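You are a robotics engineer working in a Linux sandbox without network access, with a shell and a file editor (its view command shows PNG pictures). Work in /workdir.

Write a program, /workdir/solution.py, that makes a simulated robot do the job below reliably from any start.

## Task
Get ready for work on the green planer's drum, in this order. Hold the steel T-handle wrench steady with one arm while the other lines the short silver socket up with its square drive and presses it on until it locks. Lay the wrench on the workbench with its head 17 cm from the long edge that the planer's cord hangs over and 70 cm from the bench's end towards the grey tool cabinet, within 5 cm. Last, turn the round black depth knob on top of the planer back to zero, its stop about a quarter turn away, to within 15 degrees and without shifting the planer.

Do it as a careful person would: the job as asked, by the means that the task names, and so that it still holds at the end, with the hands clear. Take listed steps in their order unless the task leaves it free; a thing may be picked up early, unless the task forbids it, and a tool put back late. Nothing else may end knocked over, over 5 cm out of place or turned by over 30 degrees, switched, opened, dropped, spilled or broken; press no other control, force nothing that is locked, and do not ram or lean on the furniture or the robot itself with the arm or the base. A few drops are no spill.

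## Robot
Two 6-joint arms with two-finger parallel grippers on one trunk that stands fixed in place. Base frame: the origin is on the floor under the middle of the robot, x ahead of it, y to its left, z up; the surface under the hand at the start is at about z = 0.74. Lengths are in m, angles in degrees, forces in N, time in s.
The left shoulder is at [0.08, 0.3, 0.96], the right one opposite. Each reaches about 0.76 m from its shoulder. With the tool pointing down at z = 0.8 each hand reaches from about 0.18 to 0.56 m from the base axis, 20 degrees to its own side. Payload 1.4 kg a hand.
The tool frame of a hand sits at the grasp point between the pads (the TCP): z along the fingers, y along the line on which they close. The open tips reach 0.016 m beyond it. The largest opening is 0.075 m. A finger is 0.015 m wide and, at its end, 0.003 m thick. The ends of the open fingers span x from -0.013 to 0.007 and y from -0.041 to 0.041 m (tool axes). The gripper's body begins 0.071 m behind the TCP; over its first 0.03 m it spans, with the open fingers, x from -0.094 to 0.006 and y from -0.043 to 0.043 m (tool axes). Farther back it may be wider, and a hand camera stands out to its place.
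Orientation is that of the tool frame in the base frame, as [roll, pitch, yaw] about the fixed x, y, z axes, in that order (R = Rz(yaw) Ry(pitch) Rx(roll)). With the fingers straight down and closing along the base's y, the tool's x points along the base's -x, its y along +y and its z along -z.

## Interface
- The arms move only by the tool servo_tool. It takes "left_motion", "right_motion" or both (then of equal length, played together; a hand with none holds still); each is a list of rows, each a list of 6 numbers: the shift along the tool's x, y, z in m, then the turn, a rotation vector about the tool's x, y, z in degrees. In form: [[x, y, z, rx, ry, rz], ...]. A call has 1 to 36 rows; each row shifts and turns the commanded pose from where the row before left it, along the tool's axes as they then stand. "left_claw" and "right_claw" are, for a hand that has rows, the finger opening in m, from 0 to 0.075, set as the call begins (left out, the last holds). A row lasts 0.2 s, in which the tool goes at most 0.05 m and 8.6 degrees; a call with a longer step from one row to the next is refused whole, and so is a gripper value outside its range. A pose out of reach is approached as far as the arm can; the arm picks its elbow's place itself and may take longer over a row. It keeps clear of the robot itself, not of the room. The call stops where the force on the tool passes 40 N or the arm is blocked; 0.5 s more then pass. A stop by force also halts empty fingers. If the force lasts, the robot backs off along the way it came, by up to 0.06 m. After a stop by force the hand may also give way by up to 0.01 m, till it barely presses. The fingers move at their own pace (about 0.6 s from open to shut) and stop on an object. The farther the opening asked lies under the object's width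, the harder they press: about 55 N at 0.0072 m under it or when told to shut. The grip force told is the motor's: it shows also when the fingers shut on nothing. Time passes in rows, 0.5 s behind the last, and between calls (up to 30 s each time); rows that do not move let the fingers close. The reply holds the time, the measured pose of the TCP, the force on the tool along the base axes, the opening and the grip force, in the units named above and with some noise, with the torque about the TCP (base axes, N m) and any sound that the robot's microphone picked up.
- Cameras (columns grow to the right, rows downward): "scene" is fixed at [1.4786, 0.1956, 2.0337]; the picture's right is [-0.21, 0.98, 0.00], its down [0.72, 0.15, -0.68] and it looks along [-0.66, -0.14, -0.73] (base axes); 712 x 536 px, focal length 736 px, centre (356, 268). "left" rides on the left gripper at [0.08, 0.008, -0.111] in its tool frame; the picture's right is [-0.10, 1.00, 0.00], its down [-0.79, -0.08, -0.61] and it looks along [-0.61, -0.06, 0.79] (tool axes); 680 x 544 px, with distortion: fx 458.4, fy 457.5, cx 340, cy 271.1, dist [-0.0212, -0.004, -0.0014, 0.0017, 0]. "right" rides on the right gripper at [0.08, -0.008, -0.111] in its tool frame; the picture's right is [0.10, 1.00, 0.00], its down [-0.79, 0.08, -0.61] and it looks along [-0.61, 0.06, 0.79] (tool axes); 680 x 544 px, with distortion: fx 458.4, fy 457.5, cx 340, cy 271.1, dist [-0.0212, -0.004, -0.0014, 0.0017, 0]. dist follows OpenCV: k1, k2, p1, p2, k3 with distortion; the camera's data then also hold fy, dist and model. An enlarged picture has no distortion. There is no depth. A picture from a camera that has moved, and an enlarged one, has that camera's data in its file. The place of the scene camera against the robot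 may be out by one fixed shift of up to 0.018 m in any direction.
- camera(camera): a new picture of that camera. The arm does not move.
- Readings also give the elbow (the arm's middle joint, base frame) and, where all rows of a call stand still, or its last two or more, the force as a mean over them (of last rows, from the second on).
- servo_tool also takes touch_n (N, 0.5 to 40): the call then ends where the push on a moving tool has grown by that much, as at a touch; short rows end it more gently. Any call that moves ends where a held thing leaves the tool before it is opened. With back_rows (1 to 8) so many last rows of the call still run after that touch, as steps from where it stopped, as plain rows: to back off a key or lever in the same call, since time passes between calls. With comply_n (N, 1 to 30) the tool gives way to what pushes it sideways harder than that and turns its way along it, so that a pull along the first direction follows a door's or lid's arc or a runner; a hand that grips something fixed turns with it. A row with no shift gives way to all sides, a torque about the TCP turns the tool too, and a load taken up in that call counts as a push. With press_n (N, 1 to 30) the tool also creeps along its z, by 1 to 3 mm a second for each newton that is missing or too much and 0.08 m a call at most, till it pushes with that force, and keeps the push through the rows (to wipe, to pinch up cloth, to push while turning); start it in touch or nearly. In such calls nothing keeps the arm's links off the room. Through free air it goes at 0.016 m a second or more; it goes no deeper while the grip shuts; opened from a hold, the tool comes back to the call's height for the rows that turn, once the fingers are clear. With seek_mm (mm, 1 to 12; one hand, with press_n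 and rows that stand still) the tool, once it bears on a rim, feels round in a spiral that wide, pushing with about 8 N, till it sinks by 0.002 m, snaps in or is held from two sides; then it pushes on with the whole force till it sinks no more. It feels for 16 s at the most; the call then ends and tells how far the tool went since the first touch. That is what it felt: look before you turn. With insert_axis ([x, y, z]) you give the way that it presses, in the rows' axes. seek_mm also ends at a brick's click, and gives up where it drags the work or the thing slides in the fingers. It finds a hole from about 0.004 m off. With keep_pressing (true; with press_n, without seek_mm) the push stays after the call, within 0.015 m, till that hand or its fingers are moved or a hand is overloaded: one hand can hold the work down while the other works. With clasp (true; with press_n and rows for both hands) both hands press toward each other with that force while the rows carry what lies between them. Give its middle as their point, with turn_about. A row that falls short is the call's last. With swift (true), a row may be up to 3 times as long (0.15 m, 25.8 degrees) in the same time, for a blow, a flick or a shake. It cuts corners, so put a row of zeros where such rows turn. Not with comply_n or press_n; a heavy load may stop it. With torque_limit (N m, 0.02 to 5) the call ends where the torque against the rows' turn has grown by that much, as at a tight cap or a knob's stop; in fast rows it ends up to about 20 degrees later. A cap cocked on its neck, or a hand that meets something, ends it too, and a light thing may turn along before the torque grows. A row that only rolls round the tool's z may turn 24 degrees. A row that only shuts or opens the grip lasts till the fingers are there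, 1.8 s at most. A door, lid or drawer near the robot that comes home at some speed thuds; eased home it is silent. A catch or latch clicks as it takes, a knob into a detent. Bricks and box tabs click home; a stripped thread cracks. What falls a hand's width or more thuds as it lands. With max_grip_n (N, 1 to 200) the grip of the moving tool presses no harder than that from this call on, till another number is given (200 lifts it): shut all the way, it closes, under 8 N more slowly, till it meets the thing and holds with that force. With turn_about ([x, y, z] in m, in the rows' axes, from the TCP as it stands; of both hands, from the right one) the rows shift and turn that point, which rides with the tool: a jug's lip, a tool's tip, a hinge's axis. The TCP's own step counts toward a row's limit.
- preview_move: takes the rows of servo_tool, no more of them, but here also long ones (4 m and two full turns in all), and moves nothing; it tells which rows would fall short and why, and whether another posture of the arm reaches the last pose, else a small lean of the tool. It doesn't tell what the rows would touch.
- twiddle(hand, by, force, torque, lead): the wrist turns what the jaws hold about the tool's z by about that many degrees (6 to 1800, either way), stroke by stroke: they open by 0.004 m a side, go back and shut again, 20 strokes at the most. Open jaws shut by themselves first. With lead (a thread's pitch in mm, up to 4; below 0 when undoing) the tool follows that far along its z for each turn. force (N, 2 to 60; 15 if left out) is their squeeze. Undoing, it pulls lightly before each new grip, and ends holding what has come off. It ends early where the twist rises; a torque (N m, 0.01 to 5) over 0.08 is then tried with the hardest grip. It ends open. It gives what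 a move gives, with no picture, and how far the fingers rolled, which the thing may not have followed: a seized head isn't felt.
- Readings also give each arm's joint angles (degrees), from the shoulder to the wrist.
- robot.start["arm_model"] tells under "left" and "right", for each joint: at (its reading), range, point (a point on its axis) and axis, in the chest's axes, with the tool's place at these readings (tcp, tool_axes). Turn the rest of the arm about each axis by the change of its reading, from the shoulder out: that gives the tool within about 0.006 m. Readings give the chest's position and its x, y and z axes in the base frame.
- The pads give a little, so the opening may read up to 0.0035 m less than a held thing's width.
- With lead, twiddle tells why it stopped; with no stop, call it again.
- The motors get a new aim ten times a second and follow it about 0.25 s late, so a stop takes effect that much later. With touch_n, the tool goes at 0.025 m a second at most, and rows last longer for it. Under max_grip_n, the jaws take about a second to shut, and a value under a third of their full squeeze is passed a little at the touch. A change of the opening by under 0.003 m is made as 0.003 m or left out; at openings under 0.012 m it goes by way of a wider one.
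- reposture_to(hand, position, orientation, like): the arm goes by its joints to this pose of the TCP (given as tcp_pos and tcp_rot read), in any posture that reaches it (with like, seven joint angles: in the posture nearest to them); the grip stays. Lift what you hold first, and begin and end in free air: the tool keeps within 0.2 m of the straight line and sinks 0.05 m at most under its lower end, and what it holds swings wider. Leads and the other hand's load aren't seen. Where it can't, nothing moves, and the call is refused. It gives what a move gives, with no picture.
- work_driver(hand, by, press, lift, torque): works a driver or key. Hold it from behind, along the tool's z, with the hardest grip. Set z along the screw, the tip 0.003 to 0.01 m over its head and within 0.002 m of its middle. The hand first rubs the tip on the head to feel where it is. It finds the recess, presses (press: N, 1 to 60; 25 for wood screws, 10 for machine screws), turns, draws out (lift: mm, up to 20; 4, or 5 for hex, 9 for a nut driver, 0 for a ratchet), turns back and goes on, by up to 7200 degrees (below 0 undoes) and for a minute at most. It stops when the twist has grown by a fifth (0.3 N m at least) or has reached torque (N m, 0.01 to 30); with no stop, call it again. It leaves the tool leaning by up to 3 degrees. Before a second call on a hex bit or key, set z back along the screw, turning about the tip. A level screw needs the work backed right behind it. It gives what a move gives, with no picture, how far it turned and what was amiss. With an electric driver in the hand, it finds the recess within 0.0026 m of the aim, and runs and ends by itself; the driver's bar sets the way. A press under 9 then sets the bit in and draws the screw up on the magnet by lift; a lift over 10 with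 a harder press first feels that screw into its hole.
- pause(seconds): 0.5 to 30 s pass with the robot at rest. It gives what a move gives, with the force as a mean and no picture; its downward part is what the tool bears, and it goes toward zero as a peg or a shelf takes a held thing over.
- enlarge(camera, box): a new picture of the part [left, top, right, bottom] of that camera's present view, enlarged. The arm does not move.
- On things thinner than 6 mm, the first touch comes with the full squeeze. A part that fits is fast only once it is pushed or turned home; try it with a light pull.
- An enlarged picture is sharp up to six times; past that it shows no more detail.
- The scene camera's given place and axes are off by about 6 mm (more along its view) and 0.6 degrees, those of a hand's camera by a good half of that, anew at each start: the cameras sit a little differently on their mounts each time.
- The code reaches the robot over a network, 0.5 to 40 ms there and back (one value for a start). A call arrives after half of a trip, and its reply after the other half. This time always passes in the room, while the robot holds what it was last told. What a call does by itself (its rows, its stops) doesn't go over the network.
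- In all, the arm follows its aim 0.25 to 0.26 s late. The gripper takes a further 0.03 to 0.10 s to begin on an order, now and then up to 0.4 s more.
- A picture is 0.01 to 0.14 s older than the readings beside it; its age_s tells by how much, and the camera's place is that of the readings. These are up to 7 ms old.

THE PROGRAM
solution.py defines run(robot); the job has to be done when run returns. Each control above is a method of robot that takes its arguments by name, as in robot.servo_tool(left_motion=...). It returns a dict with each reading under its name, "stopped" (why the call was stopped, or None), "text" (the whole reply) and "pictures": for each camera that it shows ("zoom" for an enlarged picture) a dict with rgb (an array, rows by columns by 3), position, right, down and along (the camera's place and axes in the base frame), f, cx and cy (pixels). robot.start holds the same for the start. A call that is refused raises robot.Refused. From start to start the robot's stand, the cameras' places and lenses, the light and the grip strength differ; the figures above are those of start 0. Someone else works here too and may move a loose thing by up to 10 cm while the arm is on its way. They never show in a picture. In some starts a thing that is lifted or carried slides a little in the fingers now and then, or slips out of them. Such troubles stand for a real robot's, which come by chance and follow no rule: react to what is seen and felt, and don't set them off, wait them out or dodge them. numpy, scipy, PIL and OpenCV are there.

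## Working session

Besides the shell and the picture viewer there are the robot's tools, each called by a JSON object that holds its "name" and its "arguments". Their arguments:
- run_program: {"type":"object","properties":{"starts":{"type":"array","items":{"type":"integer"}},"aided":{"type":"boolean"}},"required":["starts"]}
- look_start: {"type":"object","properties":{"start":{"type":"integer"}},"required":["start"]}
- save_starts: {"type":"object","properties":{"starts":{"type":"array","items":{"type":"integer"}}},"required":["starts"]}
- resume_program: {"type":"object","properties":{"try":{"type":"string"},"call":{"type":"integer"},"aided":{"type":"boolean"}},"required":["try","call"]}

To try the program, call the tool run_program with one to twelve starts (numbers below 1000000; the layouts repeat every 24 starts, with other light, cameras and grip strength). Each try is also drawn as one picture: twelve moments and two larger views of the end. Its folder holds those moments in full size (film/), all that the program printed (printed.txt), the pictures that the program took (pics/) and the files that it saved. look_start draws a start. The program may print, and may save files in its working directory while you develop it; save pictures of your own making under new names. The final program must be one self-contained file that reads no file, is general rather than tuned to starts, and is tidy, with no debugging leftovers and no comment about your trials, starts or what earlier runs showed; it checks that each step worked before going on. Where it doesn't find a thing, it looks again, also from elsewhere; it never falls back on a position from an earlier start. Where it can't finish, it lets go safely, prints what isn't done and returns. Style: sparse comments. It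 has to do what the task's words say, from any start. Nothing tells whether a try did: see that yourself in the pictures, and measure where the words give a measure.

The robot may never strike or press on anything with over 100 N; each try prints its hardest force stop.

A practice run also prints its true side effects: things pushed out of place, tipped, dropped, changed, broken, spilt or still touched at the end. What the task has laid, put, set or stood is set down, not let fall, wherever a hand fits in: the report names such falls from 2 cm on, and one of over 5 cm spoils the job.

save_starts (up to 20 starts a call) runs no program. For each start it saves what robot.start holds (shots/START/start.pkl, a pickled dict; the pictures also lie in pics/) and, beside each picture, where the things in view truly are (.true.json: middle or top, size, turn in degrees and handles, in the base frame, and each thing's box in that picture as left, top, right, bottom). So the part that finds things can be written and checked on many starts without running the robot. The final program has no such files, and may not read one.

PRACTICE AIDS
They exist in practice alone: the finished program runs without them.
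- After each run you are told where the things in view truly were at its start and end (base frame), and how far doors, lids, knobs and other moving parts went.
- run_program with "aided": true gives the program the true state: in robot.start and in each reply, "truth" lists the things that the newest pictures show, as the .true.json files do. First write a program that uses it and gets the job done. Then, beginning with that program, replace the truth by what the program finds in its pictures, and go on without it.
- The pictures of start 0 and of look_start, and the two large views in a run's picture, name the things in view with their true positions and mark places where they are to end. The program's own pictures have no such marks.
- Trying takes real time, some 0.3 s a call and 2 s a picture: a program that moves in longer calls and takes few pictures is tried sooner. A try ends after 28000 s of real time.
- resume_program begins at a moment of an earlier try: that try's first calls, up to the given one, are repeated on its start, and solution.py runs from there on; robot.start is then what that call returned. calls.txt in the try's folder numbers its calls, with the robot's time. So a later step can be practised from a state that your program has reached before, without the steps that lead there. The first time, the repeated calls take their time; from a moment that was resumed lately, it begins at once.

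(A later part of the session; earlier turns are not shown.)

```bash
cd /workdir; python3 -c "
import json,pickle
for s in range(32):
    t=json.load(open(f'shots/{s}/pics/000_scene.true.json'))['things']
    d={x['name']:x for x in t}
    def f(n,ks):
        x=d.get(n)
        return str([x.get(k) for k in ks]).replace(' ','') if x else None
    st=pickle.load(open(f'shots/{s}/start.pkl','rb'))
    P=st['pictures']
    print(s,'T',f('sliding t-handle',['centre','yaw','tilt']),'bar',f('t-handle bar',['now']),'sock',f('ten millimetre socket',['centre','yaw']),'dish',f('steel parts dish',['centre']),'knob',f('planer depth knob',['centre','now']),'planer',f('electric planer',['yaw']),'bench',f('workbench middle',['top','yaw']), P['scene']['position'].round(2), P['scene']['f'], P['left']['f'], P['right']['f'])
"
```

```text
0 T [[0.543,-0.157,0.781],-45.0,165] bar [-0.0] sock [[0.47,-0.3,0.762],-90.0] dish [[0.55,-0.15,0.761]] knob [[0.633,0.222,0.814],90.0] planer [-89.0] bench [[0.55,0.03,0.74],-90.0] [1.48 0.2  2.03] 736.3 458.4 458.4
1 T [[0.543,-0.107,0.781],-45.0,165] bar [-0.0] sock [[0.47,-0.25,0.762],-90.0] dish [[0.55,-0.1,0.761]] knob [[0.631,0.272,0.814],90.0] planer [-90.0] bench [[0.55,0.08,0.74],-90.0] [ 1.14 -0.46  1.69] 490.7 458.4 458.4
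2 T [[0.493,-0.107,0.781],-45.0,165] bar [-0.0] sock [[0.42,-0.25,0.762],-90.0] dish [[0.5,-0.1,0.761]] knob [[0.583,0.272,0.814],90.0] planer [-89.0] bench [[0.5,0.08,0.74],-90.0] [1.34 0.31 2.1 ] 736.3 458.4 458.4
3 T [[0.543,-0.157,0.781],-45.0,165] bar [-0.0] sock [[0.47,-0.3,0.762],-90.0] dish [[0.55,-0.15,0.761]] knob [[0.633,0.222,0.814],90.0] planer [-89.0] bench [[0.55,0.03,0.74],-90.0] [1.48 0.43 1.97] 736.3 458.4 458.4
4 T [[0.543,-0.107,0.781],-45.0,165] bar [-0.0] sock [[0.47,-0.25,0.762],-90.0] dish [[0.55,-0.1,0.761]] knob [[0.631,0.272,0.814],90.0] planer [-90.0] bench [[0.55,0.08,0.74],-90.0] [1.3  0.25 1.71] 587.7 458.4 458.4
5 T [[0.493,-0.107,0.781],-45.0,165] bar [-0.0] sock [[0.42,-0.25,0.762],-90.0] dish [[0.5,-0.1,0.761]] knob [[0.583,0.272,0.814],90.0] planer [-89.0] bench [[0.5,0.08,0.74],-90.0] [1.1  0.66 1.65] 606.2 458.4 458.4
6 T [[0.543,-0.157,0.781],-45.0,165] bar [-0.0] sock [[0.47,-0.3,0.762],-90.0] dish [[0.55,-0.15,0.761]] knob [[0.633,0.222,0.814],90.0] planer [-89.0] bench [[0.55,0.03,0.74],-90.0] [1.03 0.69 2.16] 736.3 458.4 458.4
7 T [[0.543,-0.107,0.781],-45.0,165] bar [-0.0] sock [[0.47,-0.25,0.762],-90.0] dish [[0.55,-0.1,0.761]] knob [[0.631,0.272,0.814],90.0] planer [-90.0] bench [[0.55,0.08,0.74],-90.0] [1.14 0.73 1.59] 614.7 458.4 458.4
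8 T [[0.493,-0.107,0.781],-45.0,165] bar [-0.0] sock [[0.42,-0.25,0.762],-90.0] dish [[0.5,-0.1,0.761]] knob [[0.583,0.272,0.814],90.0] planer [-89.0] bench [[0.5,0.08,0.74],-90.0] [1.01 0.7  1.7 ] 635.1 458.4 458.4
9 T [[0.543,-0.107,0.781],-45.0,165] bar [-0.0] sock [[0.47,-0.25,0.762],-90.0] dish [[0.55,-0.1,0.761]] knob [[0.631,0.272,0.814],90.0] planer [-90.0] bench [[0.55,0.08,0.74],-90.0] [1.39 0.84 1.84] 736.3 458.4 458.4
10 T [[0.493,-0.107,0.781],-45.0,165] bar [-0.0] sock [[0.42,-0.25,0.762],-90.0] dish [[0.5,-0.1,0.761]] knob [[0.583,0.272,0.814],90.0] planer [-89.0] bench [[0.5,0.08,0.74],-90.0] [1.07 0.18 1.88] 611.6 458.4 458.4
11 T [[0.493,-0.107,0.781],-45.0,165] bar [-0.0] sock [[0.42,-0.25,0.762],-90.0] dish [[0.5,-0.1,0.761]] knob [[0.583,0.272,0.814],90.0] planer [-89.0] bench [[0.5,0.08,0.74],-90.0] [ 1.32 -0.11  1.62] 660.8 458.4 458.4
12 T [[0.493,-0.107,0.781],-45.0,165] bar [-0.0] sock [[0.42,-0.25,0.762],-90.0] dish [[0.5,-0.1,0.761]] knob [[0.583,0.272,0.814],90.0] planer [-89.0] bench [[0.5,0.08,0.74],-90.0] [1.11 0.62 1.67] 602.8 458.4 458.4
13 T [[0.493,-0.107,0.781],-45.0,165] bar [-0.0] sock [[0.42,-0.25,0.762],-90.0] dish [[0.5,-0.1,0.761]] knob [[0.583,0.272,0.814],90.0] planer [-89.0] bench [[0.5,0.08,0.74],-90.0] [1.1  0.29 1.84] 598.5 458.4 458.4
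14 T [[0.493,-0.107,0.781],-45.0,165] bar [-0.0] sock [[0.42,-0.25,0.762],-90.0] dish [[0.5,-0.1,0.761]] knob [[0.583,0.272,0.814],90.0] planer [-89.0] bench [[0.5,0.08,0.74],-90.0] [1.42 0.86 1.71] 736.3 458.4 458.4
15 T [[0.493,-0.107,0.781],-45.0,165] bar [-0.0] sock [[0.42,-0.25,0.762],-90.0] dish [[0.5,-0.1,0.761]] knob [[0.583,0.272,0.814],90.0] planer [-89.0] bench [[0.5,0.08,0.74],-90.0] [0.74 0.78 1.79] 598.0 458.4 458.4
16 T [[0.493,-0.107,0.781],-45.0,165] bar [-0.0] sock [[0.42,-0.25,0.762],-90.0] dish [[0.5,-0.1,0.761]] knob [[0.583,0.272,0.814],90.0] planer [-89.0] bench [[0.5,0.08,0.74],-90.0] [1.08 0.55 1.74] 604.0 458.4 458.4
17 T [[0.493,-0.107,0.781],-45.0,165] bar [-0.0] sock [[0.42,-0.25,0.762],-90.0] dish [[0.5,-0.1,0.761]] knob [[0.583,0.272,0.814],90.0] planer [-89.0] bench [[0.5,0.08,0.74],-90.0] [ 1.06 -0.08  1.88] 691.8 458.4 458.4
18 T [[0.493,-0.107,0.781],-45.0,165] bar [-0.0] sock [[0.42,-0.25,0.762],-90.0] dish [[0.5,-0.1,0.761]] knob [[0.583,0.272,0.814],90.0] planer [-89.0] bench [[0.5,0.08,0.74],-90.0] [1.64 0.2  1.79] 736.3 458.4 458.4
19 T [[0.493,-0.107,0.781],-45.0,165] bar [-0.0] sock [[0.42,-0.25,0.762],-90.0] dish [[0.5,-0.1,0.761]] knob [[0.583,0.272,0.814],90.0] planer [-89.0] bench [[0.5,0.08,0.74],-90.0] [1.18 0.17 1.8 ] 606.1 458.4 458.4
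20 T [[0.493,-0.107,0.781],-45.0,165] bar [-0.0] sock [[0.42,-0.25,0.762],-90.0] dish [[0.5,-0.1,0.761]] knob [[0.583,0.272,0.814],90.0] planer [-89.0] bench [[0.5,0.08,0.74],-90.0] [1.08 0.57 1.74] 606.1 458.4 458.4
21 T [[0.493,-0.107,0.781],-45.0,165] bar [-0.0] sock [[0.42,-0.25,0.762],-90.0] dish [[0.5,-0.1,0.761]] knob [[0.583,0.272,0.814],90.0] planer [-89.0] bench [[0.5,0.08,0.74],-90.0] [ 1.37 -0.15  2.08] 736.3 458.4 458.4
22 T [[0.493,-0.107,0.781],-45.0,165] bar [-0.0] sock [[0.42,-0.25,0.762],-90.0] dish [[0.5,-0.1,0.761]] knob [[0.583,0.272,0.814],90.0] planer [-89.0] bench [[0.5,0.08,0.74],-90.0] [1.36 0.26 1.55] 570.7 458.4 458.4
23 T [[0.493,-0.107,0.781],-45.0,165] bar [-0.0] sock [[0.42,-0.25,0.762],-90.0] dish [[0.5,-0.1,0.761]] knob [[0.583,0.272,0.814],90.0] planer [-89.0] bench [[0.5,0.08,0.74],-90.0] [1.42 0.25 2.04] 736.3 458.4 458.4
24 T [[0.543,-0.157,0.781],-45.0,165] bar [-0.0] sock [[0.47,-0.3,0.762],-90.0] dish [[0.55,-0.15,0.761]] knob [[0.633,0.222,0.814],90.0] planer [-89.0] bench [[0.55,0.03,0.74],-90.0] [1.26 0.63 1.5 ] 581.6 458.4 458.4
25 T [[0.543,-0.107,0.781],-45.0,165] bar [-0.0] sock [[0.47,-0.25,0.762],-90.0] dish [[0.55,-0.1,0.761]] knob [[0.631,0.272,0.814],90.0] planer [-90.0] bench [[0.55,0.08,0.74],-90.0] [1.42 0.15 1.57] 585.2 458.4 458.4
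26 T [[0.493,-0.107,0.781],-45.0,165] bar [-0.0] sock [[0.42,-0.25,0.762],-90.0] dish [[0.5,-0.1,0.761]] knob [[0.583,0.272,0.814],90.0] planer [-89.0] bench [[0.5,0.08,0.74],-90.0] [ 1.27 -0.14  1.67] 661.0 458.4 458.4
27 T [[0.543,-0.157,0.781],-45.0,165] bar [-0.0] sock [[0.47,-0.3,0.762],-90.0] dish [[0.55,-0.15,0.761]] knob [[0.633,0.222,0.814],90.0] planer [-89.0] bench [[0.55,0.03,0.74],-90.0] [1.21 0.86 1.94] 736.3 458.4 458.4
28 T [[0.543,-0.107,0.781],-45.0,165] bar [-0.0] sock [[0.47,-0.25,0.762],-90.0] dish [[0.55,-0.1,0.761]] knob [[0.631,0.272,0.814],90.0] planer [-90.0] bench [[0.55,0.08,0.74],-90.0] [1.1  0.82 1.54] 629.4 458.4 458.4
29 T [[0.493,-0.107,0.781],-45.0,165] bar [-0.0] sock [[0.42,-0.25,0.762],-90.0] dish [[0.5,-0.1,0.761]] knob [[0.583,0.272,0.814],90.0] planer [-89.0] bench [[0.5,0.08,0.74],-90.0] [1.16 0.36 1.77] 590.0 458.4 458.4
30 T [[0.543,-0.157,0.781],-45.0,165] bar [-0.0] sock [[0.47,-0.3,0.762],-90.0] dish [[0.55,-0.15,0.761]] knob [[0.633,0.222,0.814],90.0] planer [-89.0] bench [[0.55,0.03,0.74],-90.0] [ 0.87 -0.49  1.88] 481.0 458.4 458.4
31 T [[0.543,-0.107,0.781],-45.0,165] bar [-0.0] sock [[0.47,-0.25,0.762],-90.0] dish [[0.55,-0.1,0.761]] knob [[0.631,0.272,0.814],90.0] planer [-90.0] bench [[0.55,0.08,0.74],-90.0] [1.27 0.84 1.94] 736.3 458.4 458.4
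```

```bash
cd /workdir; cat > solution.py <<'EOF'
import numpy as np
from scipy.spatial.transform import Rotation as Rot

def proj(p, X):
    d = np.array(X) - p['position']
    return np.array([p['cx'] + p['f']*(d@p['right'])/(d@p['along']), p['cy'] + p['f']*(d@p['down'])/(d@p['along'])])

def run(robot):
    s = robot.start
    print(s.keys())
    T = {t['name']: t for t in s['truth']} if isinstance(s['truth'], list) else s['truth']
    print(type(s['truth']), T)
    p = s['pictures']['scene']
    for n, h in (('sliding t-handle', 60), ('ten millimetre socket', 30), ('planer depth knob', 40)):
        u, v = proj(p, T[n]['centre'])
        r = robot.enlarge(camera='scene', box=[int(u-h), int(v-h*.75), int(u+h), int(v+h*.75)])
        print(r.keys(), r['text'], {k: (v.shape if k == 'rgb' else v) for k, v in r['pictures']['zoom'].items()})
    p = s['pictures']['right']
    u, v = proj(p, T['ten millimetre socket']['centre'])
    h = 55
    r = robot.enlarge(camera='right', box=[int(u-h), int(v-h*.8), int(u+h), int(v+h*.8)])
    print(r.keys(), r['text'], {k: (v.shape if k == 'rgb' else v) for k, v in r['pictures']['zoom'].items()})
    p = s['pictures']['left']
    u, v = proj(p, T['planer depth knob']['centre'])
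    r = robot.enlarge(camera='left', box=[int(u-h), int(v-h*.8), int(u+h), int(v+h*.8)])
    r = robot.servo_tool(right_motion=[[0, 0.03, 0, 0, 0, 0]]*5)
    print(r.keys(), r['text'], r['pictures'].keys())
    r = robot.camera(camera='right')
    print(r.keys(), r['text'], r['pictures'].keys())
    p = r['pictures']['right']
    u, v = proj(p, T['sliding t-handle']['centre'])
    r = robot.enlarge(camera='right', box=[int(u-h), int(v-h*.8), int(u+h), int(v+h*.8)])
    r = robot.preview_move(right_motion=[[0, 0.1, 0, 0, 0, 0], [0,0,0,90,0,0]])
    print(r)
    r = robot.pause(seconds=0.5)
    print(r)
EOF
```

```text
(no output)
```

{"name": "run_program", "arguments": {"starts": [0], "aided": true}}

```text
start 0: the program ran to its end; ended at 3 s after 10 calls; force stops 0; side effects: none; picture: runs/004_start0/film.png
truly, at the start (base frame, m): sliding t-handle middle [0.543, -0.157, 0.781], turned -45.0 degrees; workbench middle top [0.55, 0.03, 0.74], turned -90.0 degrees; planer depth knob middle [0.633, 0.222, 0.814], turned to 90.0 degrees (shut 0.0, open 240.0); ten millimetre socket middle [0.47, -0.3, 0.762], turned -90.0 degrees; try square middle [0.381, 0.384, 0.744], turned 48.0 degrees; t-handle bar middle [0.543, -0.154, 0.788], slid to -0.0 (shut 0.115, open -0.111); steel parts dish middle [0.55, -0.15, 0.761], turned -90.0 degrees; electric planer middle [0.624, 0.358, 0.813], turned -89.0 degrees; planer front shoe middle [0.633, 0.228, 0.744], slid to 0.0007 (shut 0.0, open 0.002); wax tin lid middle [0.55, -0.65, 0.767], turned -90.0 degrees; wax tin middle [0.55, -0.65, 0.755], turned -90.0 degrees; clamp bolt middle [0.698, 0.049, 0.745], turned -64.0 degrees
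truly, at the end (base frame, m): sliding t-handle middle [0.543, -0.157, 0.781], turned -45.0 degrees; workbench middle top [0.55, 0.03, 0.74], turned -90.0 degrees; planer depth knob middle [0.633, 0.222, 0.814], turned to 90.0 degrees (shut 0.0, open 240.0); try square middle [0.381, 0.384, 0.744], turned 48.0 degrees; t-handle bar middle [0.543, -0.154, 0.788], slid to -0.0 (shut 0.115, open -0.111); steel parts dish middle [0.55, -0.15, 0.761], turned -90.0 degrees; ten millimetre socket middle [0.47, -0.3, 0.762], turned -90.0 degrees; electric planer middle [0.624, 0.358, 0.813], turned -89.0 degrees; planer front shoe middle [0.633, 0.228, 0.744], slid to 0.0007 (shut 0.0, open 0.002); clamp bolt middle [0.698, 0.049, 0.745], turned -64.0 degrees
truly, parts that move: planer depth knob turns from 0 (shut) to 240 (open) degrees: 90 at the start, 90 to 90 on the way, 90 at the end; t-handle bar slides from 115 (shut) to -111 (open) mm: -0 at the start, -0 to -0 on the way, -0 at the end; planer front shoe slides from 0 (shut) to 2 (open) mm: 0.7 at the start, 0.7 to 0.7 on the way, 0.7 at the end
2.2, 90.0, 21.0]\nright_elbow: [0.2101, -0.24, 1.1831]\nchest position: [0.0001, -0.0, 0.9599]\nchest axes: [[1.0, 0.0, 0.0], [0.0, 1.0, 0.0], [0.0, 0.0, 1.0]]', 'time_s': 2.8, 'left_tcp_pos': [0.3984, 0.2983, 0.8856], 'left_tcp_rot': [-179.7, 0.3, 179.6], 'left_force': [0.4, 0.1, -0.1], 'left_mean force': [0.11, -0.02, 0.12], 'left_ft_torque': [0.01, 0.03, -0.05], 'left_grip_width': 0.075, 'left_finger_force': 0.1, 'left_joint angles': [0.2, 26.7, 0.0, 93.1, 59.9, 89.7, -0.3], 'left_elbow': [0.199, 0.3, 1.1961], 'right_tcp_pos': [0.3962, -0.149, 0.8841], 'right_tcp_rot': [179.8, 0.6, -179.3], 'right_force': [-5.0, -2.3, -1.1], 'right_mean force': [-4.7, -2.17, -0.63],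 'right_ft_torque': [0.1, -0.01, 0.06], 'right_grip_width': 0.075, 'right_finger_force': 0.1, 'right_joint angles': [21.7, 32.4, 0.0, 84.8, 62.2, 90.0, 21.0], 'right_elbow': [0.2101, -0.24, 1.1831], 'chest position': [0.0001, -0.0, 0.9599], 'chest axes': [[1.0, 0.0, 0.0], [0.0, 1.0, 0.0], [0.0, 0.0, 1.0]], 'truth': [{'name': 'sliding t-handle', 'centre': [0.543, -0.157, 0.781], 'size': [0.022, 0.022, 0.048], 'yaw': -45.0, 'tilt': 165, 'foot_top_z': [0.756, 0.807]}, {'name': 'workbench middle', 'top': [0.55, 0.03, 0.74], 'size': [1.12, 0.48], 'yaw': -90.0}, {'name': 'planer depth knob', 'centre': [0.633, 0.222, 0.814], 'handles': [[0.633, 0.222, 0.826]], 'moves': 'turns', 'axis': [0.0, 0.0, 1.0], 'pivot': [0.633, 0.222, 0.8], 'now': 90.0, 'shut_open': [0.0, 240.0]}, {'name': 'try square', 'centre': [0.381, 0.384, 0.744], 'size': [0.299, 0.135, 0.012], 'yaw': 48.0, 'tilt': 1, 'foot_top_z': [0.735, 0.753]}, {'name': 't-handle bar', 'centre': [0.543, -0.154, 0.788], 'moves': 'slides', 'axis': [0.71, -0.71, 0.0], 'now': -0.0, 'shut_open': [0.115, -0.111]}, {'name': 'steel parts dish', 'centre': [0.55, -0.15, 0.761], 'size': [0.15, 0.146, 0.042], 'yaw': -90.0, 'tilt': 0, 'foot_top_z': [0.74, 0.782]}, {'name': 'ten millimetre socket', 'centre': [0.47, -0.3, 0.762], 'size': [0.022, 0.022, 0.044], 'yaw': -90.0, 'tilt': 0, 'foot_top_z': [0.74, 0.784]}, {'name': 'electric planer', 'centre': [0.624, 0.358, 0.813], 'size': [0.339, 0.144, 0.146], 'yaw': -89.0, 'tilt': 0, 'foot_top_z': [0.74, 0.886]}, {'name': 'planer front shoe', 'centre': [0.633, 0.228, 0.744], 'moves': 'slides', 'axis': [0.0, 0.0, 1.0], 'now': 0.0007, 'shut_open': [0.0, 0.002]}, {'name': 'clamp bolt', 'centre': [0.698, 0.049, 0.745], 'size': [0.014, 0.014, 0.021], 'yaw': -64.0, 'tilt': 76, 'foot_top_z': [0.734, 0.756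]}], 'pictures': {}}
```

```bash
cd /workdir; ls -R runs/004_start0; cat runs/004_start0/calls.txt; cut -c1-900 runs/004_start0/printed.txt | grep -v '^left_\|^right_\|^chest'
```

```text
runs/004_start0:
calls.txt
film
film.png
pics
printed.txt
solution.py

runs/004_start0/film:
00_0s.png
01_0s.png
02_0s.png
03_0s.png
04_0s.png
05_0s.png
06_3s.png
07_3s.png
08_3s.png
09_3s.png
10_3s.png
11_3s.png

runs/004_start0/pics:
000_left.json
000_left.png
000_right.json
000_right.png
000_scene.json
000_scene.png
001_zoom.json
001_zoom.png
002_zoom.json
002_zoom.png
003_zoom.json
003_zoom.png
004_zoom.json
004_zoom.png
005_zoom.json
005_zoom.png
007_right.json
007_right.png
008_zoom.json
008_zoom.png
1 0.1 s enlarge
2 0.1 s enlarge
3 0.1 s enlarge
4 0.1 s enlarge
5 0.2 s enlarge
6 1.7 s servo_tool
7 1.8 s camera
8 1.8 s enlarge
9 1.8 s preview_move
10 2.8 s pause
dict_keys(['stopped', 'text', 'time_s', 'left_tcp_pos', 'left_tcp_rot', 'left_force', 'left_ft_torque', 'left_grip_width', 'left_finger_force', 'left_joint angles', 'left_elbow', 'right_tcp_pos', 'right_tcp_rot', 'right_force', 'right_ft_torque', 'right_grip_width', 'right_finger_force', 'right_joint angles', 'right_elbow', 'chest position', 'chest axes', 'truth', 'pictures', 'arm_model'])
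<class 'list'> {'sliding t-handle': {'name': 'sliding t-handle', 'centre': [0.543, -0.157, 0.781], 'size': [0.022, 0.022, 0.048], 'yaw': -45.0, 'tilt': 165, 'foot_top_z': [0.756, 0.807]}, 'workbench middle': {'name': 'workbench middle', 'top': [0.55, 0.03, 0.74], 'size': [1.12, 0.48], 'yaw': -90.0}, 'planer depth knob': {'name': 'planer depth knob', 'centre': [0.633, 0.222, 0.814], 'handles': [[0.633, 0.222, 0.826]], 'moves': 'turns', 'axis': [0.0, 0.0, 1.0], 'pivot': [0.633, 0.222, 0.8], 'now': 90.0, 'shut_open': [0.0, 240.0]}, 'ten millimetre socket': {'name': 'ten millimetre socket', 'centre': [0.47, -0.3, 0.762], 'size': [0.022, 0.022, 0.044], 'yaw': -90.0, 'tilt': 0, 'foot_top_z': [0.74, 0.784]}, 'try square': {'name': 'try square', 'centre': [0.381, 0.384, 0.744], 'size': [0.299, 0.135, 0.012], 'yaw': 48.0, 'tilt': 1, 'foot_top_z': [0.735, 0.753]}, 't-handle bar': {'name': 't-handl
dict_keys(['stopped', 'text', '5.93 times; it has an f, cx and cy of its own', 'truth', 'pictures']) 5.93 times; it has an f, cx and cy of its own {'position': array([1.4786, 0.1956, 2.0337]), 'right': array([-0.2068,  0.9784,  0.    ]), 'down': array([ 0.7183,  0.1518, -0.6789]), 'along': array([-0.6642, -0.1404, -0.7342]), 'f': 4368.9, 'cx': 777.3, 'cy': -70.2, 'age_s': 0.059, 'rgb': (536, 712, 3)}
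dict_keys(['stopped', 'text', '11.87 times; it has an f, cx and cy of its own', 'truth', 'pictures']) 11.87 times; it has an f, cx and cy of its own {'position': array([1.4786, 0.1956, 2.0337]), 'right': array([-0.2068,  0.9784,  0.    ]), 'down': array([ 0.7183,  0.1518, -0.6789]), 'along': array([-0.6642, -0.1404, -0.7342]), 'f': 8737.7, 'cx': 1803.7, 'cy': -58.3, 'age_s': 0.089, 'rgb': (536, 712, 3)}
dict_keys(['stopped', 'text', '8.90 times; it has an f, cx and cy of its own', 'truth', 'pictures']) 8.90 times; it has an f, cx and cy of its own {'position': array([1.4786, 0.1956, 2.0337]), 'right': array([-0.2068,  0.9784,  0.    ]), 'down': array([ 0.7183,  0.1518, -0.6789]), 'along': array([-0.6642, -0.1404, -0.7342]), 'f': 6553.3, 'cx': -542.9, 'cy': -737.7, 'age_s': 0.053, 'rgb': (536, 712, 3)}
dict_keys(['stopped', 'text', '6.18 times; it has an f, cx and cy of its own', 'truth', 'pictures']) 6.18 times; it has an f, cx and cy of its own {'position': array([ 0.318 , -0.3067,  0.9947]), 'right': array([-0.1074,  0.9942, -0.0057]), 'down': array([0.7822, 0.088 , 0.6167]), 'along': array([ 0.6137,  0.0617, -0.7872]), 'f': 2832.2, 'cx': 426.9, 'cy': 520.9, 'age_s': 0.029, 'rgb': (545, 680, 3)}
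dict_keys(['stopped', 'text', 'time_s', 'left_tcp_pos', 'left_tcp_rot', 'left_force', 'left_ft_torque', 'left_grip_width', 'left_finger_force', 'left_joint angles', 'left_elbow', 'right_tcp_pos', 'right_tcp_rot', 'right_force', 'right_ft_torque', 'right_grip_width', 'right_finger_force', 'right_joint angles', 'right_elbow', "right joints allow a turn about the tool's z of", 'chest position', 'chest axes', 'truth', 'pictures']) time_s: 1.7
right joints allow a turn about the tool's z of: [100.0, -140.0]
dict_keys(['stopped', 'text', 'taken', 'truth', 'pictures']) taken dict_keys(['right'])
{'stopped': None, 'text': 'right hand would fall short: row 2 (row 2: joint 4 at its end (1 is at the shoulder); short by 0.003 m and 73.0 degrees; no clear posture reaches the last pose from here)', 'right hand would fall short': 'row 2 (row 2: joint 4 at its end (1 is at the shoulder); short by 0.003 m and 73.0 degrees; no clear posture reaches the last pose from here)', 'truth': [{'name': 'sliding t-handle', 'centre': [0.543, -0.157, 0.781], 'size': [0.022, 0.022, 0.048], 'yaw': -45.0, 'tilt': 165, 'foot_top_z': [0.756, 0.807]}, {'name': 'workbench middle', 'top': [0.55, 0.03, 0.74], 'size': [1.12, 0.48], 'yaw': -90.0}, {'name': 'planer depth knob', 'centre': [0.633, 0.222, 0.814], 'handles': [[0.633, 0.222, 0.826]], 'moves': 'turns', 'axis': [0.0, 0.0, 1.0], 'pivot': [0.633, 0.222, 0.8], 'now': 90.0, 'shut_open': [0.0, 240.0]}, {'name': 'try square', 'centre': [0.381, 0.384, 0.744], 
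{'stopped': None, 'text': 'time_s: 2.8\nleft_tcp_pos: [0.3984, 0.2983, 0.8856]\nleft_tcp_rot: [-179.7, 0.3, 179.6]\nleft_force: [0.4, 0.1, -0.1]\nleft_mean force: [0.11, -0.02, 0.12]\nleft_ft_torque: [0.01, 0.03, -0.05]\nleft_grip_width: 0.075\nleft_finger_force: 0.1\nleft_joint angles: [0.2, 26.7, 0.0, 93.1, 59.9, 89.7, -0.3]\nleft_elbow: [0.199, 0.3, 1.1961]\nright_tcp_pos: [0.3962, -0.149, 0.8841]\nright_tcp_rot: [179.8, 0.6, -179.3]\nright_force: [-5.0, -2.3, -1.1]\nright_mean force: [-4.7, -2.17, -0.63]\nright_ft_torque: [0.1, -0.01, 0.06]\nright_grip_width: 0.075\nright_finger_force: 0.1\nright_joint angles: [21.7, 32.4, 0.0, 84.8, 62.2, 90.0, 21.0]\nright_elbow: [0.2101, -0.24, 1.1831]\nchest position: [0.0001, -0.0, 0.9599]\nchest axes: [[1.0, 0.0, 0.0], [0.0, 1.0, 0.0], [0.0, 0.0, 1.0]]', 'time_s': 2.8, 'left_tcp_pos': [0.3984, 0.2983, 0.8856], 'left_tcp_rot': [-179.7, 0.3, 179.
```

```bash
cd /workdir; cat > mont.py <<'EOF'
import sys
from PIL import Image, ImageDraw
out=sys.argv[1]; cols=int(sys.argv[2]); sc=float(sys.argv[3]); fs=sys.argv[4:]
w,h=int(712*sc),int(545*sc)
rows=(len(fs)+cols-1)//cols
W=Image.new('RGB',(w*cols,h*rows))
for i,f in enumerate(fs):
    im=Image.open(f).convert('RGB')
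    k=min(w/im.width,h/im.height)
    im=im.resize((int(im.width*k),int(im.height*k)),Image.LANCZOS)
    ImageDraw.Draw(im).text((3,3),'/'.join(f.split('/')[-3:]).replace('pics/',''),fill=(255,0,255))
    W.paste(im,((i%cols)*w,(i//cols)*h))
W.save(out)
EOF
python3 mont.py view/a.png 3 0.8 runs/004_start0/pics/00[1-5]_zoom.png runs/004_start0/pics/008_zoom.png
```

```text
(no output)
```

View /workdir/view/a.png

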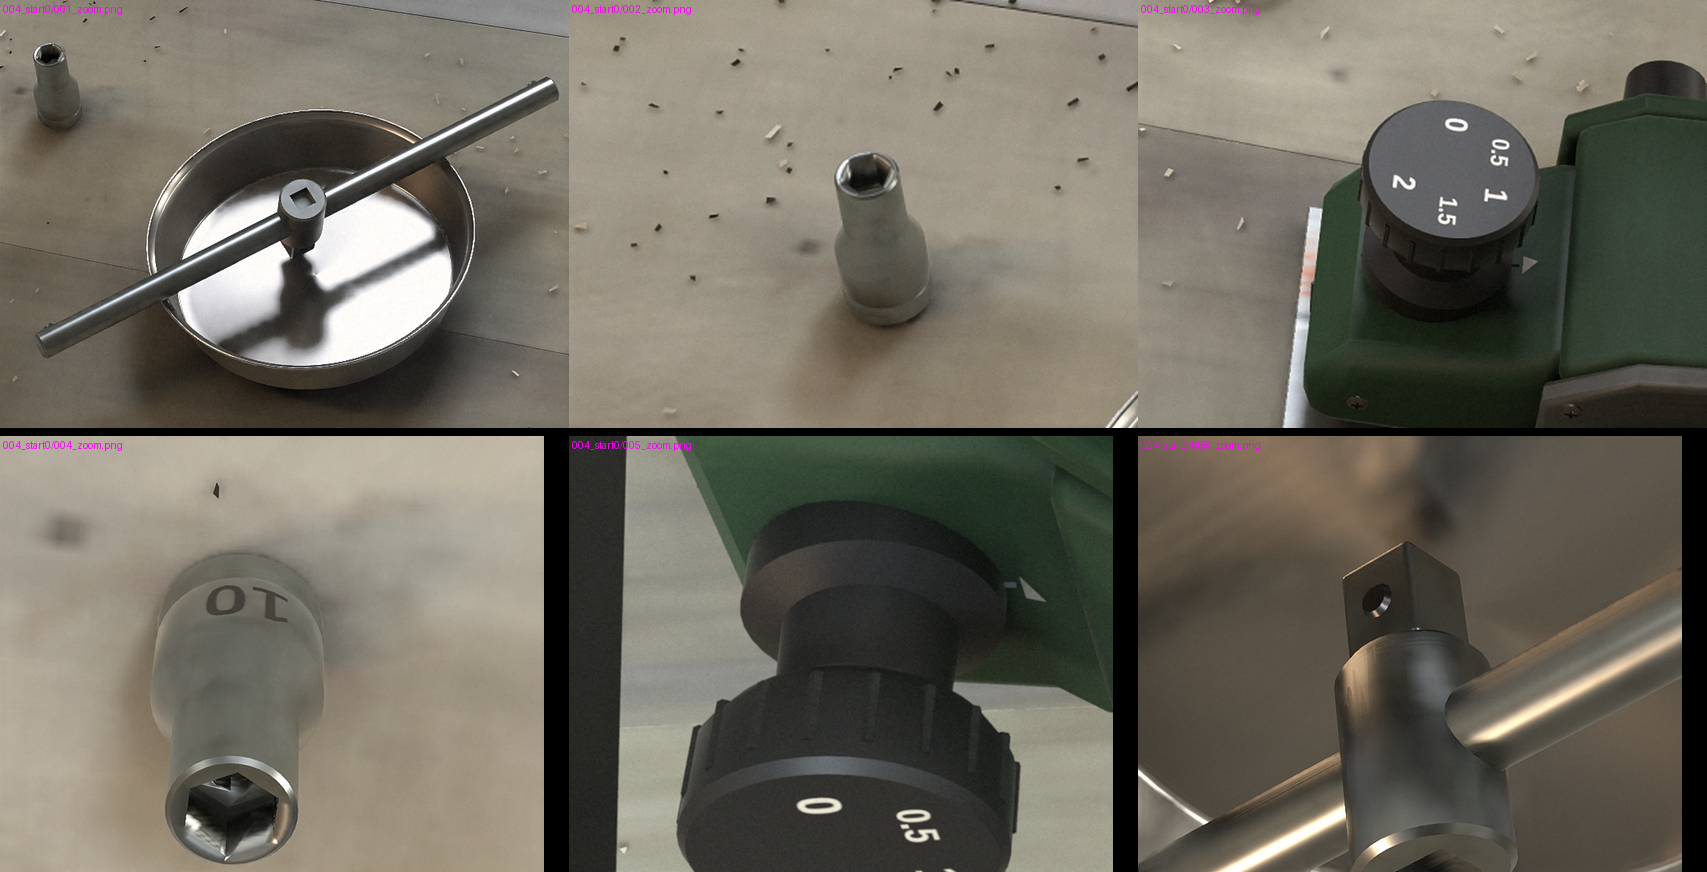

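```bash
cd /workdir; cat > chk.py <<'EOF'
import json,pickle,numpy as np,cv2
def proj(p,X):
    R=np.array([p['right'],p['down'],p['along']])
    Xc=(np.atleast_2d(X)-p['position'])@R.T
    K=np.array([[p['f'],0,p['cx']],[0,p.get('fy',p['f']),p['cy']],[0,0,1]])
    return cv2.projectPoints(Xc,np.zeros(3),np.zeros(3),K,np.array(p.get('dist',np.zeros(5)),float))[0][:,0]
for s in range(32):
    st=pickle.load(open(f'shots/{s}/start.pkl','rb'))
    out=[]
    for cam,n in (('right','ten millimetre socket'),('right','steel parts dish'),('left','planer depth knob'),('scene','ten millimetre socket'),('scene','planer depth knob')):
        t={x['name']:x for x in json.load(open(f'shots/{s}/pics/000_{cam}.true.json'))['things']}
        if n not in t or 'box' not in t[n]: out.append(None); continue
        b=t[n]['box']; c=np.array([(b[0]+b[2])/2,(b[1]+b[3])/2])
        out.append((c-proj(st['pictures'][cam],t[n]['centre'])[0]).round(0).tolist())
    print(s,out, st['right_tcp_rot'])
EOF
python3 chk.py
```

```text
0 [[-7.0, 11.0], [-4.0, 16.0], [1.0, 14.0], [3.0, 2.0], [3.0, -1.0]] [-179.7, 0.3, -179.5]
1 [[5.0, -9.0], [22.0, -14.0], [4.0, -15.0], [-2.0, 11.0], [1.0, 10.0]] [179.7, 0.0, 180.0]
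2 [[-3.0, 4.0], [-11.0, -1.0], [0.0, -4.0], [9.0, 3.0], [11.0, 5.0]] [179.6, 0.2, -179.9]
3 [[-12.0, 3.0], [1.0, -0.0], [20.0, -1.0], [-1.0, -3.0], [-3.0, -1.0]] [-179.7, 0.2, -179.4]
4 [[3.0, -0.0], [33.0, -5.0], [-4.0, -10.0], [-2.0, 6.0], [2.0, 8.0]] [-179.5, 0.2, -179.5]
5 [[1.0, 1.0], [-12.0, 7.0], [-30.0, 8.0], [5.0, 6.0], [7.0, 8.0]] [-179.6, 0.0, -179.4]
6 [[3.0, -0.0], [14.0, 1.0], [10.0, -14.0], [5.0, -7.0], [5.0, -7.0]] [-179.7, 0.1, -179.8]
7 [[4.0, -1.0], [28.0, -3.0], [-0.0, -4.0], [4.0, -5.0], [4.0, -8.0]] [179.7, 0.2, -179.9]
8 [[-5.0, -8.0], [-15.0, -4.0], [11.0, 9.0], [-7.0, -0.0], [-7.0, -1.0]] [-179.8, -0.4, -179.6]
9 [[16.0, -20.0], [30.0, -29.0], [10.0, 5.0], [1.0, -4.0], [1.0, -5.0]] [179.6, 0.0, 179.9]
10 [[-15.0, 4.0], [-19.0, 0.0], [-2.0, 12.0], [-3.0, -4.0], [-5.0, -4.0]] [179.9, 0.3, -179.9]
11 [[1.0, -6.0], [-11.0, -1.0], [-2.0, 23.0], [10.0, 1.0], [13.0, 0.0]] [-179.8, -0.4, -179.5]
12 [[-3.0, 0.0], [-13.0, 9.0], [-8.0, 6.0], [2.0, -4.0], [1.0, -10.0]] [-179.8, 0.6, -179.5]
13 [[-19.0, 13.0], [-21.0, 15.0], [9.0, 17.0], [2.0, 1.0], [1.0, 1.0]] [-179.8, 0.6, -179.4]
14 [[-3.0, 11.0], [-10.0, 10.0], [1.0, 4.0], [-4.0, -2.0], [-4.0, -3.0]] [179.6, 0.5, -179.9]
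15 [[-1.0, 0.0], [-13.0, 7.0], [-5.0, 10.0], [2.0, 1.0], [-2.0, -2.0]] [-179.8, 0.5, -179.6]
16 [[-8.0, -3.0], [-11.0, -1.0], [-5.0, -31.0], [1.0, -5.0], [-1.0, -8.0]] [-179.8, 0.6, -179.4]
17 [[-5.0, 1.0], [-17.0, 4.0], [-5.0, 17.0], [7.0, -7.0], [4.0, -9.0]] [179.9, 0.0, -180.0]
18 [[0.0, 3.0], [-15.0, 14.0], [-11.0, -16.0], [-6.0, -4.0], [-6.0, -4.0]] [179.7, 0.1, -179.9]
19 [[-1.0, 14.0], [-15.0, 26.0], [-8.0, 26.0], [12.0, 1.0], [12.0, 0.0]] [-179.6, 0.3, -179.7]
20 [[-4.0, 2.0], [-13.0, 2.0], [33.0, 7.0], [2.0, -4.0], [-0.0, -4.0]] [-179.8, 0.6, -179.6]
21 [[-2.0, -3.0], [-14.0, -2.0], [19.0, 0.0], [3.0, 11.0], [3.0, 9.0]] [-179.5, -0.1, -179.4]
22 [[-2.0, -1.0], [-12.0, 9.0], [-4.0, -16.0], [-4.0, -3.0], [-7.0, -2.0]] [-179.8, 0.5, -179.5]
23 [[-8.0, 8.0], [-16.0, 20.0], [10.0, -3.0], [-5.0, -5.0], [-6.0, -6.0]] [179.6, 0.3, -179.9]
24 [[-2.0, 13.0], [6.0, 19.0], [3.0, -18.0], [-4.0, 7.0], [-4.0, 5.0]] [-179.7, 0.3, -179.5]
25 [[-4.0, -5.0], [17.0, -10.0], [13.0, -8.0], [-5.0, 1.0], [1.0, 4.0]] [-179.6, 0.0, -179.5]
26 [[-9.0, 6.0], [-15.0, 1.0], [3.0, -11.0], [12.0, -4.0], [13.0, -3.0]] [-179.7, 0.2, -179.4]
27 [[-3.0, 3.0], [8.0, 0.0], [16.0, -5.0], [1.0, 1.0], [1.0, -0.0]] [179.7, 0.2, -180.0]
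28 [[-3.0, 8.0], [25.0, 4.0], [-1.0, 9.0], [6.0, 4.0], [9.0, 5.0]] [179.6, 0.3, -179.7]
29 [[0.0, -2.0], [-11.0, 6.0], [-20.0, 12.0], [1.0, -1.0], [-0.0, -2.0]] [-179.8, 0.5, -179.5]
30 [[7.0, -9.0], [20.0, -3.0], [13.0, -12.0], [-3.0, -3.0], [-2.0, -3.0]] [179.7, 0.2, -179.5]
31 [[-3.0, 0.0], [22.0, -3.0], [-4.0, 13.0], [-13.0, -8.0], [-14.0, -10.0]] [-179.8, 0.6, -179.5]
```

View /workdir/runs/004_start0/film.png

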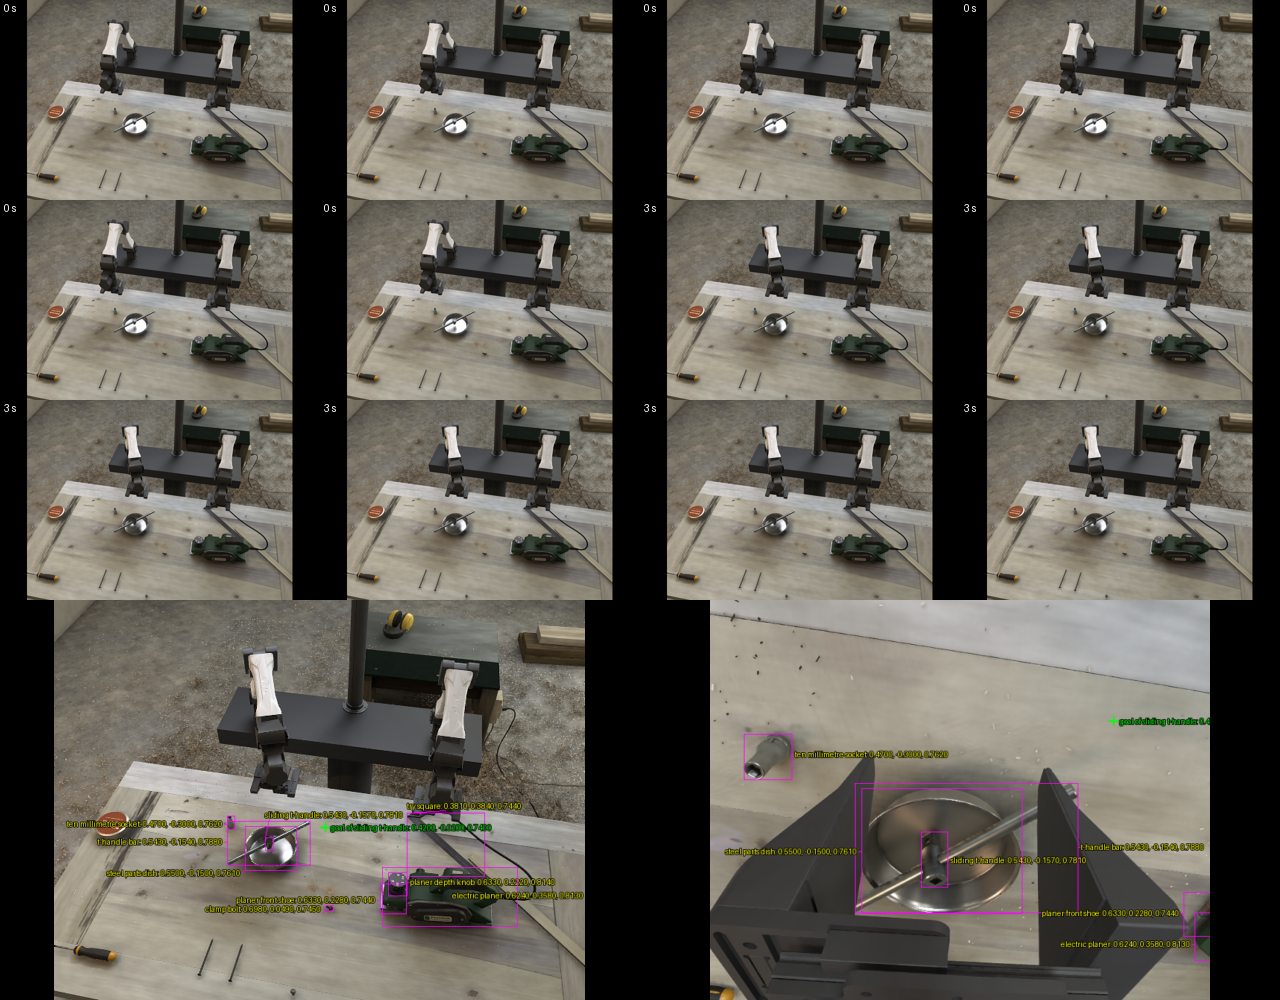

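```bash
mkdir -p /workdir/src; cd /workdir; cat > src/a_geom.py <<'EOF'
import cv2
import numpy as np
from scipy.optimize import least_squares, minimize
from scipy.spatial.transform import Rotation

X, Y, Z = np.eye(3)
RAD = np.pi / 180
SIDE = {"left": 1, "right": -1}
OTHER = {"left": "right", "right": "left"}


# ---------------------------------------------------------------- geometry

def unit(v):
    v = np.asarray(v, float)
    return v / (np.linalg.norm(v, axis=-1, keepdims=True) + 1e-12)


def pose(R=np.eye(3), p=(0, 0, 0)):
    T = np.eye(4)
    T[:3, :3], T[:3, 3] = R, p
    return T


def shift(*p):
    return pose(p=p if len(p) == 3 else p[0])


def turn(axis, degrees):
    return pose(cv2.Rodrigues(unit(axis) * degrees * RAD)[0])


def inv(T):
    return pose(T[:3, :3].T, -T[:3, :3].T @ T[:3, 3])


def apply(T, points):
    return np.asarray(points, float) @ T[:3, :3].T + T[:3, 3]


def frame(p, z, x):
    z = unit(z)
    x = unit(x - z * (x @ z))
    return pose(np.c_[x, np.cross(z, x), z], p)


def rotvec(T):
    return Rotation.from_matrix(T[:3, :3]).as_rotvec() / RAD


def twist(T):
    """Shift in m and rotation vector in degrees."""
    return np.r_[T[:3, 3], rotvec(T)]


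def untwist(v):
    return pose(cv2.Rodrigues(np.asarray(v[3:6], float) * RAD)[0], v[:3])


def gap(A, B):
    v = twist(inv(A) @ B)
    return np.linalg.norm(v[:3]), np.linalg.norm(v[3:])


def blend(A, B, t):
    return A @ untwist(t * twist(inv(A) @ B))


def wrap(angle, period=360):
    return (angle + period / 2) % period - period / 2


def heading(v):
    return np.arctan2(v[1], v[0]) / RAD


def level(degrees):
    return np.array([np.cos(degrees * RAD), np.sin(degrees * RAD), 0])


# ---------------------------------------------------------------- arm kinematics

UPPER, FORE, FORE_BEND, LINK = 0.264, 0.2523, 13.75, 0.074
WRIST_TO_TCP = np.array([0.0442, 0, 0.1665])
Q_LOW = np.array([-148, -88, 20, -88, -88, -118])
Q_HIGH = np.array([148, 118, 175, 88, 88, 118])


def arm_root(hand):
    return np.array([0.06, 0.3 * SIDE[hand], 0.96])


def arm_chain(hand, q):
    """Tool pose, and the places of shoulder, elbow and both wrist joints."""
    out = level(q[0])
    joints = [arm_root(hand) + 0.02 * out]
    pitch = q[1] + q[2] + q[3]
    for length, a in ((UPPER, q[1]), (FORE, q[1] + q[2] - FORE_BEND), (LINK, pitch)):
        joints.append(joints[-1] + length * (np.sin(a * RAD) * out + np.cos(a * RAD) * Z))
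    T = shift(joints[-1]) @ turn(Z, q[0]) @ turn(Y, pitch) @ turn(X, q[4]) @ turn(Z, q[5])
    return T @ shift(WRIST_TO_TCP), np.array(joints)


def joints_for(hand, T):
    """Joint angles for a tool pose, and the degrees left to the nearest limit."""
    w = apply(T, -WRIST_TO_TCP) - arm_root(hand)
    yaw = heading(w)
    M = turn(Z, -yaw)[:3, :3] @ T[:3, :3]
    pitch = np.arctan2(M[0, 2], M[2, 2]) % (2 * np.pi)
    r = np.hypot(w[0], w[1]) - 0.02 - LINK * np.sin(pitch)
    h = w[2] - LINK * np.cos(pitch)
    span = np.hypot(r, h)
    bend = np.arccos(np.clip((span ** 2 - UPPER ** 2 - FORE ** 2) / (2 * UPPER * FORE), -1, 1))
    lift = np.arctan2(r, h) - np.arctan2(FORE * np.sin(bend), UPPER + FORE * np.cos(bend))
    q = np.array([0, lift, bend, pitch - lift - bend, -np.arcsin(np.clip(M[1, 2], -1, 1)),
                  np.arctan2(M[1, 0], M[1, 1])]) / RAD + [yaw, 0, FORE_BEND, -FORE_BEND, 0, 0]
    spare = min((q - Q_LOW).min(), (Q_HIGH - q).min()) - 1000 * max(0, span - UPPER - FORE)
    return q, spare


def tool_pose(reply, hand):
    R = Rotation.from_euler("xyz", reply[hand + "_tcp_rot"], degrees=True).as_matrix()
    return pose(R, reply[hand + "_tcp_pos"])
EOF
cat > k1.py <<'EOF'
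exec(open('src/a_geom.py').read())
import pickle
np.set_printoptions(precision=1,suppress=True,linewidth=150)
st=pickle.load(open('shots/0/start.pkl','rb'))
for h in SIDE:
    T=tool_pose(st,h); q,s=joints_for(h,T); print(q,s,st[h+'_joint angles'],gap(arm_chain(h,q)[0],T))
def slant(p,az,phi):
    return shift(np.array(p))@turn(Z,az)@turn(Y,180-phi)
for p in ([.543,-.157,.792],[.543,-.107,.792],[.493,-.107,.792]):
    for phi in (20,25,30,35,40,45):
        print('head',p,phi,*joints_for('left',slant(p,-45,phi)))
for phi in (0,10,20): print('head right',phi,*joints_for('right',slant([.543,-.157,.792],-45,phi)))
for p in ([.47,-.3,.77],[.42,-.25,.77]):
    for phi in (20,30,45): print('sock',p,phi,*joints_for('right',slant(p,0,phi)))
for p in ([.633,.222,.826],):
    for phi in (25,30,35):
        for az in (45,20,0,-20,-45): print('knob',phi,az,*joints_for('left',slant(p,az,phi)))
EOF
python3 k1.py; python3 -c "import torch" ; python3 -c "import numba"; python3 -c "import matplotlib"; which gcc; free -g
```

```text
[-0.1 26.7 93.  60.   0.3  0.3] 28.02374051540565 [0.2, 26.7, 0.0, 93.1, 59.9, 89.7, -0.3] (np.float64(5.402973951159678e-13), np.float64(1.7971619414270278e-10))
[ 0.3 26.8 93.1 59.7  0.3 -0.2] 28.26504140409412 [0.3, 26.8, 0.0, 93.2, 59.6, 90.3, -0.3] (np.float64(5.403197174418751e-13), np.float64(1.7969757429503014e-10))
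head [0.543, -0.157, 0.792] 20 [-43.4  83.1  13.8  63.2   0.6   1.5] -98.58592173140953
head [0.543, -0.157, 0.792] 25 [-43.3  83.3  13.8  58.    0.7   1.5] -77.35219969287773
head [0.543, -0.157, 0.792] 30 [-43.3  83.7  13.8  52.6   0.8   1.5] -56.389556743940496
head [0.543, -0.157, 0.792] 35 [-43.3  84.3  13.8  47.    1.    1.4] -35.897771944997736
head [0.543, -0.157, 0.792] 40 [-43.2  85.1  13.8  41.1   1.1   1.4] -16.096734776544906
head [0.543, -0.157, 0.792] 45 [-43.2  75.7  35.2  24.1   1.3   1.3] 15.21089203401938
head [0.543, -0.107, 0.792] 20 [-40.   82.7  13.8  63.6   1.7   4.7] -65.65191994987725
head [0.543, -0.107, 0.792] 25 [-39.9  82.9  13.8  58.5   2.2   4.6] -44.474200849125864
head [0.543, -0.107, 0.792] 30 [-39.7  83.3  13.8  53.1   2.6   4.6] -23.552639138748134
head [0.543, -0.107, 0.792] 35 [-39.6  77.7  26.4  41.    3.1   4.4] 6.444670351135976
head [0.543, -0.107, 0.792] 40 [-39.5  68.   48.1  24.    3.5   4.2] 28.055534992314165
head [0.543, -0.107, 0.792] 45 [-39.3  63.3  60.2  11.6   4.    4. ] 40.2011516935096
head [0.493, -0.107, 0.792] 20 [-43.2  82.2  13.8  64.1   0.6   1.7] -28.488249277471812
head [0.493, -0.107, 0.792] 25 [-43.1  82.4  13.8  58.9   0.8   1.7] -7.228266530731576
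head [0.493, -0.107, 0.792] 30 [-43.1  67.1  45.8  37.1   1.    1.7] 25.791334326140436
head [0.493, -0.107, 0.792] 35 [-43.   61.1  59.5  24.4   1.1   1.6] 39.52059334778705
head [0.493, -0.107, 0.792] 40 [-43.   57.   69.8  13.2   1.3   1.5] 49.80930490322686
head [0.493, -0.107, 0.792] 45 [-42.9  54.2  78.2   2.6   1.5   1.5] 58.210726912847164
head right 0 [12.3 74.1 29.5 76.3  0.  57.3] 9.521693098945995
head right 10 [15.1 63.2 50.1 61.7  8.7 59.7] 26.323197397249174
head right 20 [18.1 57.  62.2 51.4 17.8 61.6] 36.582965968399776
sock [0.47, -0.3, 0.77] 20 [  0.   36.2 107.5  16.3   0.    0. ] 67.48682941247998
sock [0.47, -0.3, 0.77] 30 [  0.   31.2 119.8  -1.    0.    0. ] 55.196074640241065
sock [0.47, -0.3, 0.77] 45 [  0.   28.9 135.5 -29.4   0.    0. ] 39.487288649724746
sock [0.42, -0.25, 0.77] 20 [  8.3  28.7 120.7  10.8   2.8   7.8] 54.2946427879298
sock [0.42, -0.25, 0.77] 30 [  9.   24.3 131.9  -5.9   4.5   7.8] 43.077101704057895
sock [0.42, -0.25, 0.77] 45 [ 10.4  23.3 146.7 -34.5   7.3   7.4] 28.33237846120562
knob 25 45 [-10.2  78.4  13.8  73.  -20.3 -52.5] -22.27121398781614
knob 25 20 [ -9.2  73.5  23.6  60.7 -11.9 -26.9] 3.5937098553087097
knob 25 0 [-8.2 68.1 34.6 52.5 -3.4 -7.4] 14.618749042840811
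knob 25 -20 [-7.1 68.6 33.6 53.4  5.4 11.7] 13.552900474268561
knob 25 -45 [-5.9 78.3 13.8 68.  15.5 36.4] -9.99138753125547
knob 30 45 [-11.5  78.6  13.8  70.  -24.6 -52.6] -9.952991444898995
knob 30 20 [-10.   62.7  46.3  44.5 -14.5 -26.5] 26.25805983062859
knob 30 0 [-8.4 59.5 52.7 38.  -4.2 -7.3] 32.73120277292806
knob 30 -20 [-6.7 59.9 52.  38.8  6.6 11.5] 31.964403099842656
knob 30 -45 [-4.9 66.  39.5 50.7 18.8 36.1] 19.512854152265334
knob 35 45 [-12.7  68.9  34.5  56.2 -29.  -52.4] 14.468084378404178
knob 35 20 [-10.8  57.1  58.7  33.2 -17.1 -26. ] 38.66350028505206
knob 35 0 [-8.6 54.1 64.8 26.4 -4.9 -7.1] 44.78117697819829
knob 35 -20 [-6.4 54.5 64.  27.2  7.8 11.2] 44.041030870814325
knob 35 -45 [-3.9 59.9 52.7 39.5 22.2 35.6] 32.702561735174505
               total        used        free      shared  buff/cache   available
Mem:               3           0           3           0           0           3
Swap:              0           0           0Traceback (most recent call last):
  File "<string>", line 1, in <module>
    import torch
ModuleNotFoundError: No module named 'torch'
Traceback (most recent call last):
  File "<string>", line 1, in <module>
    import numba
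ModuleNotFoundError: No module named 'numba'
Traceback (most recent call last):
  File "<string>", line 1, in <module>
    import matplotlib
ModuleNotFoundError: No module named 'matplotlib'
which: no gcc in (/usr/local/sbin:/usr/local/bin:/usr/sbin:/usr/bin:/sbin:/bin)
```

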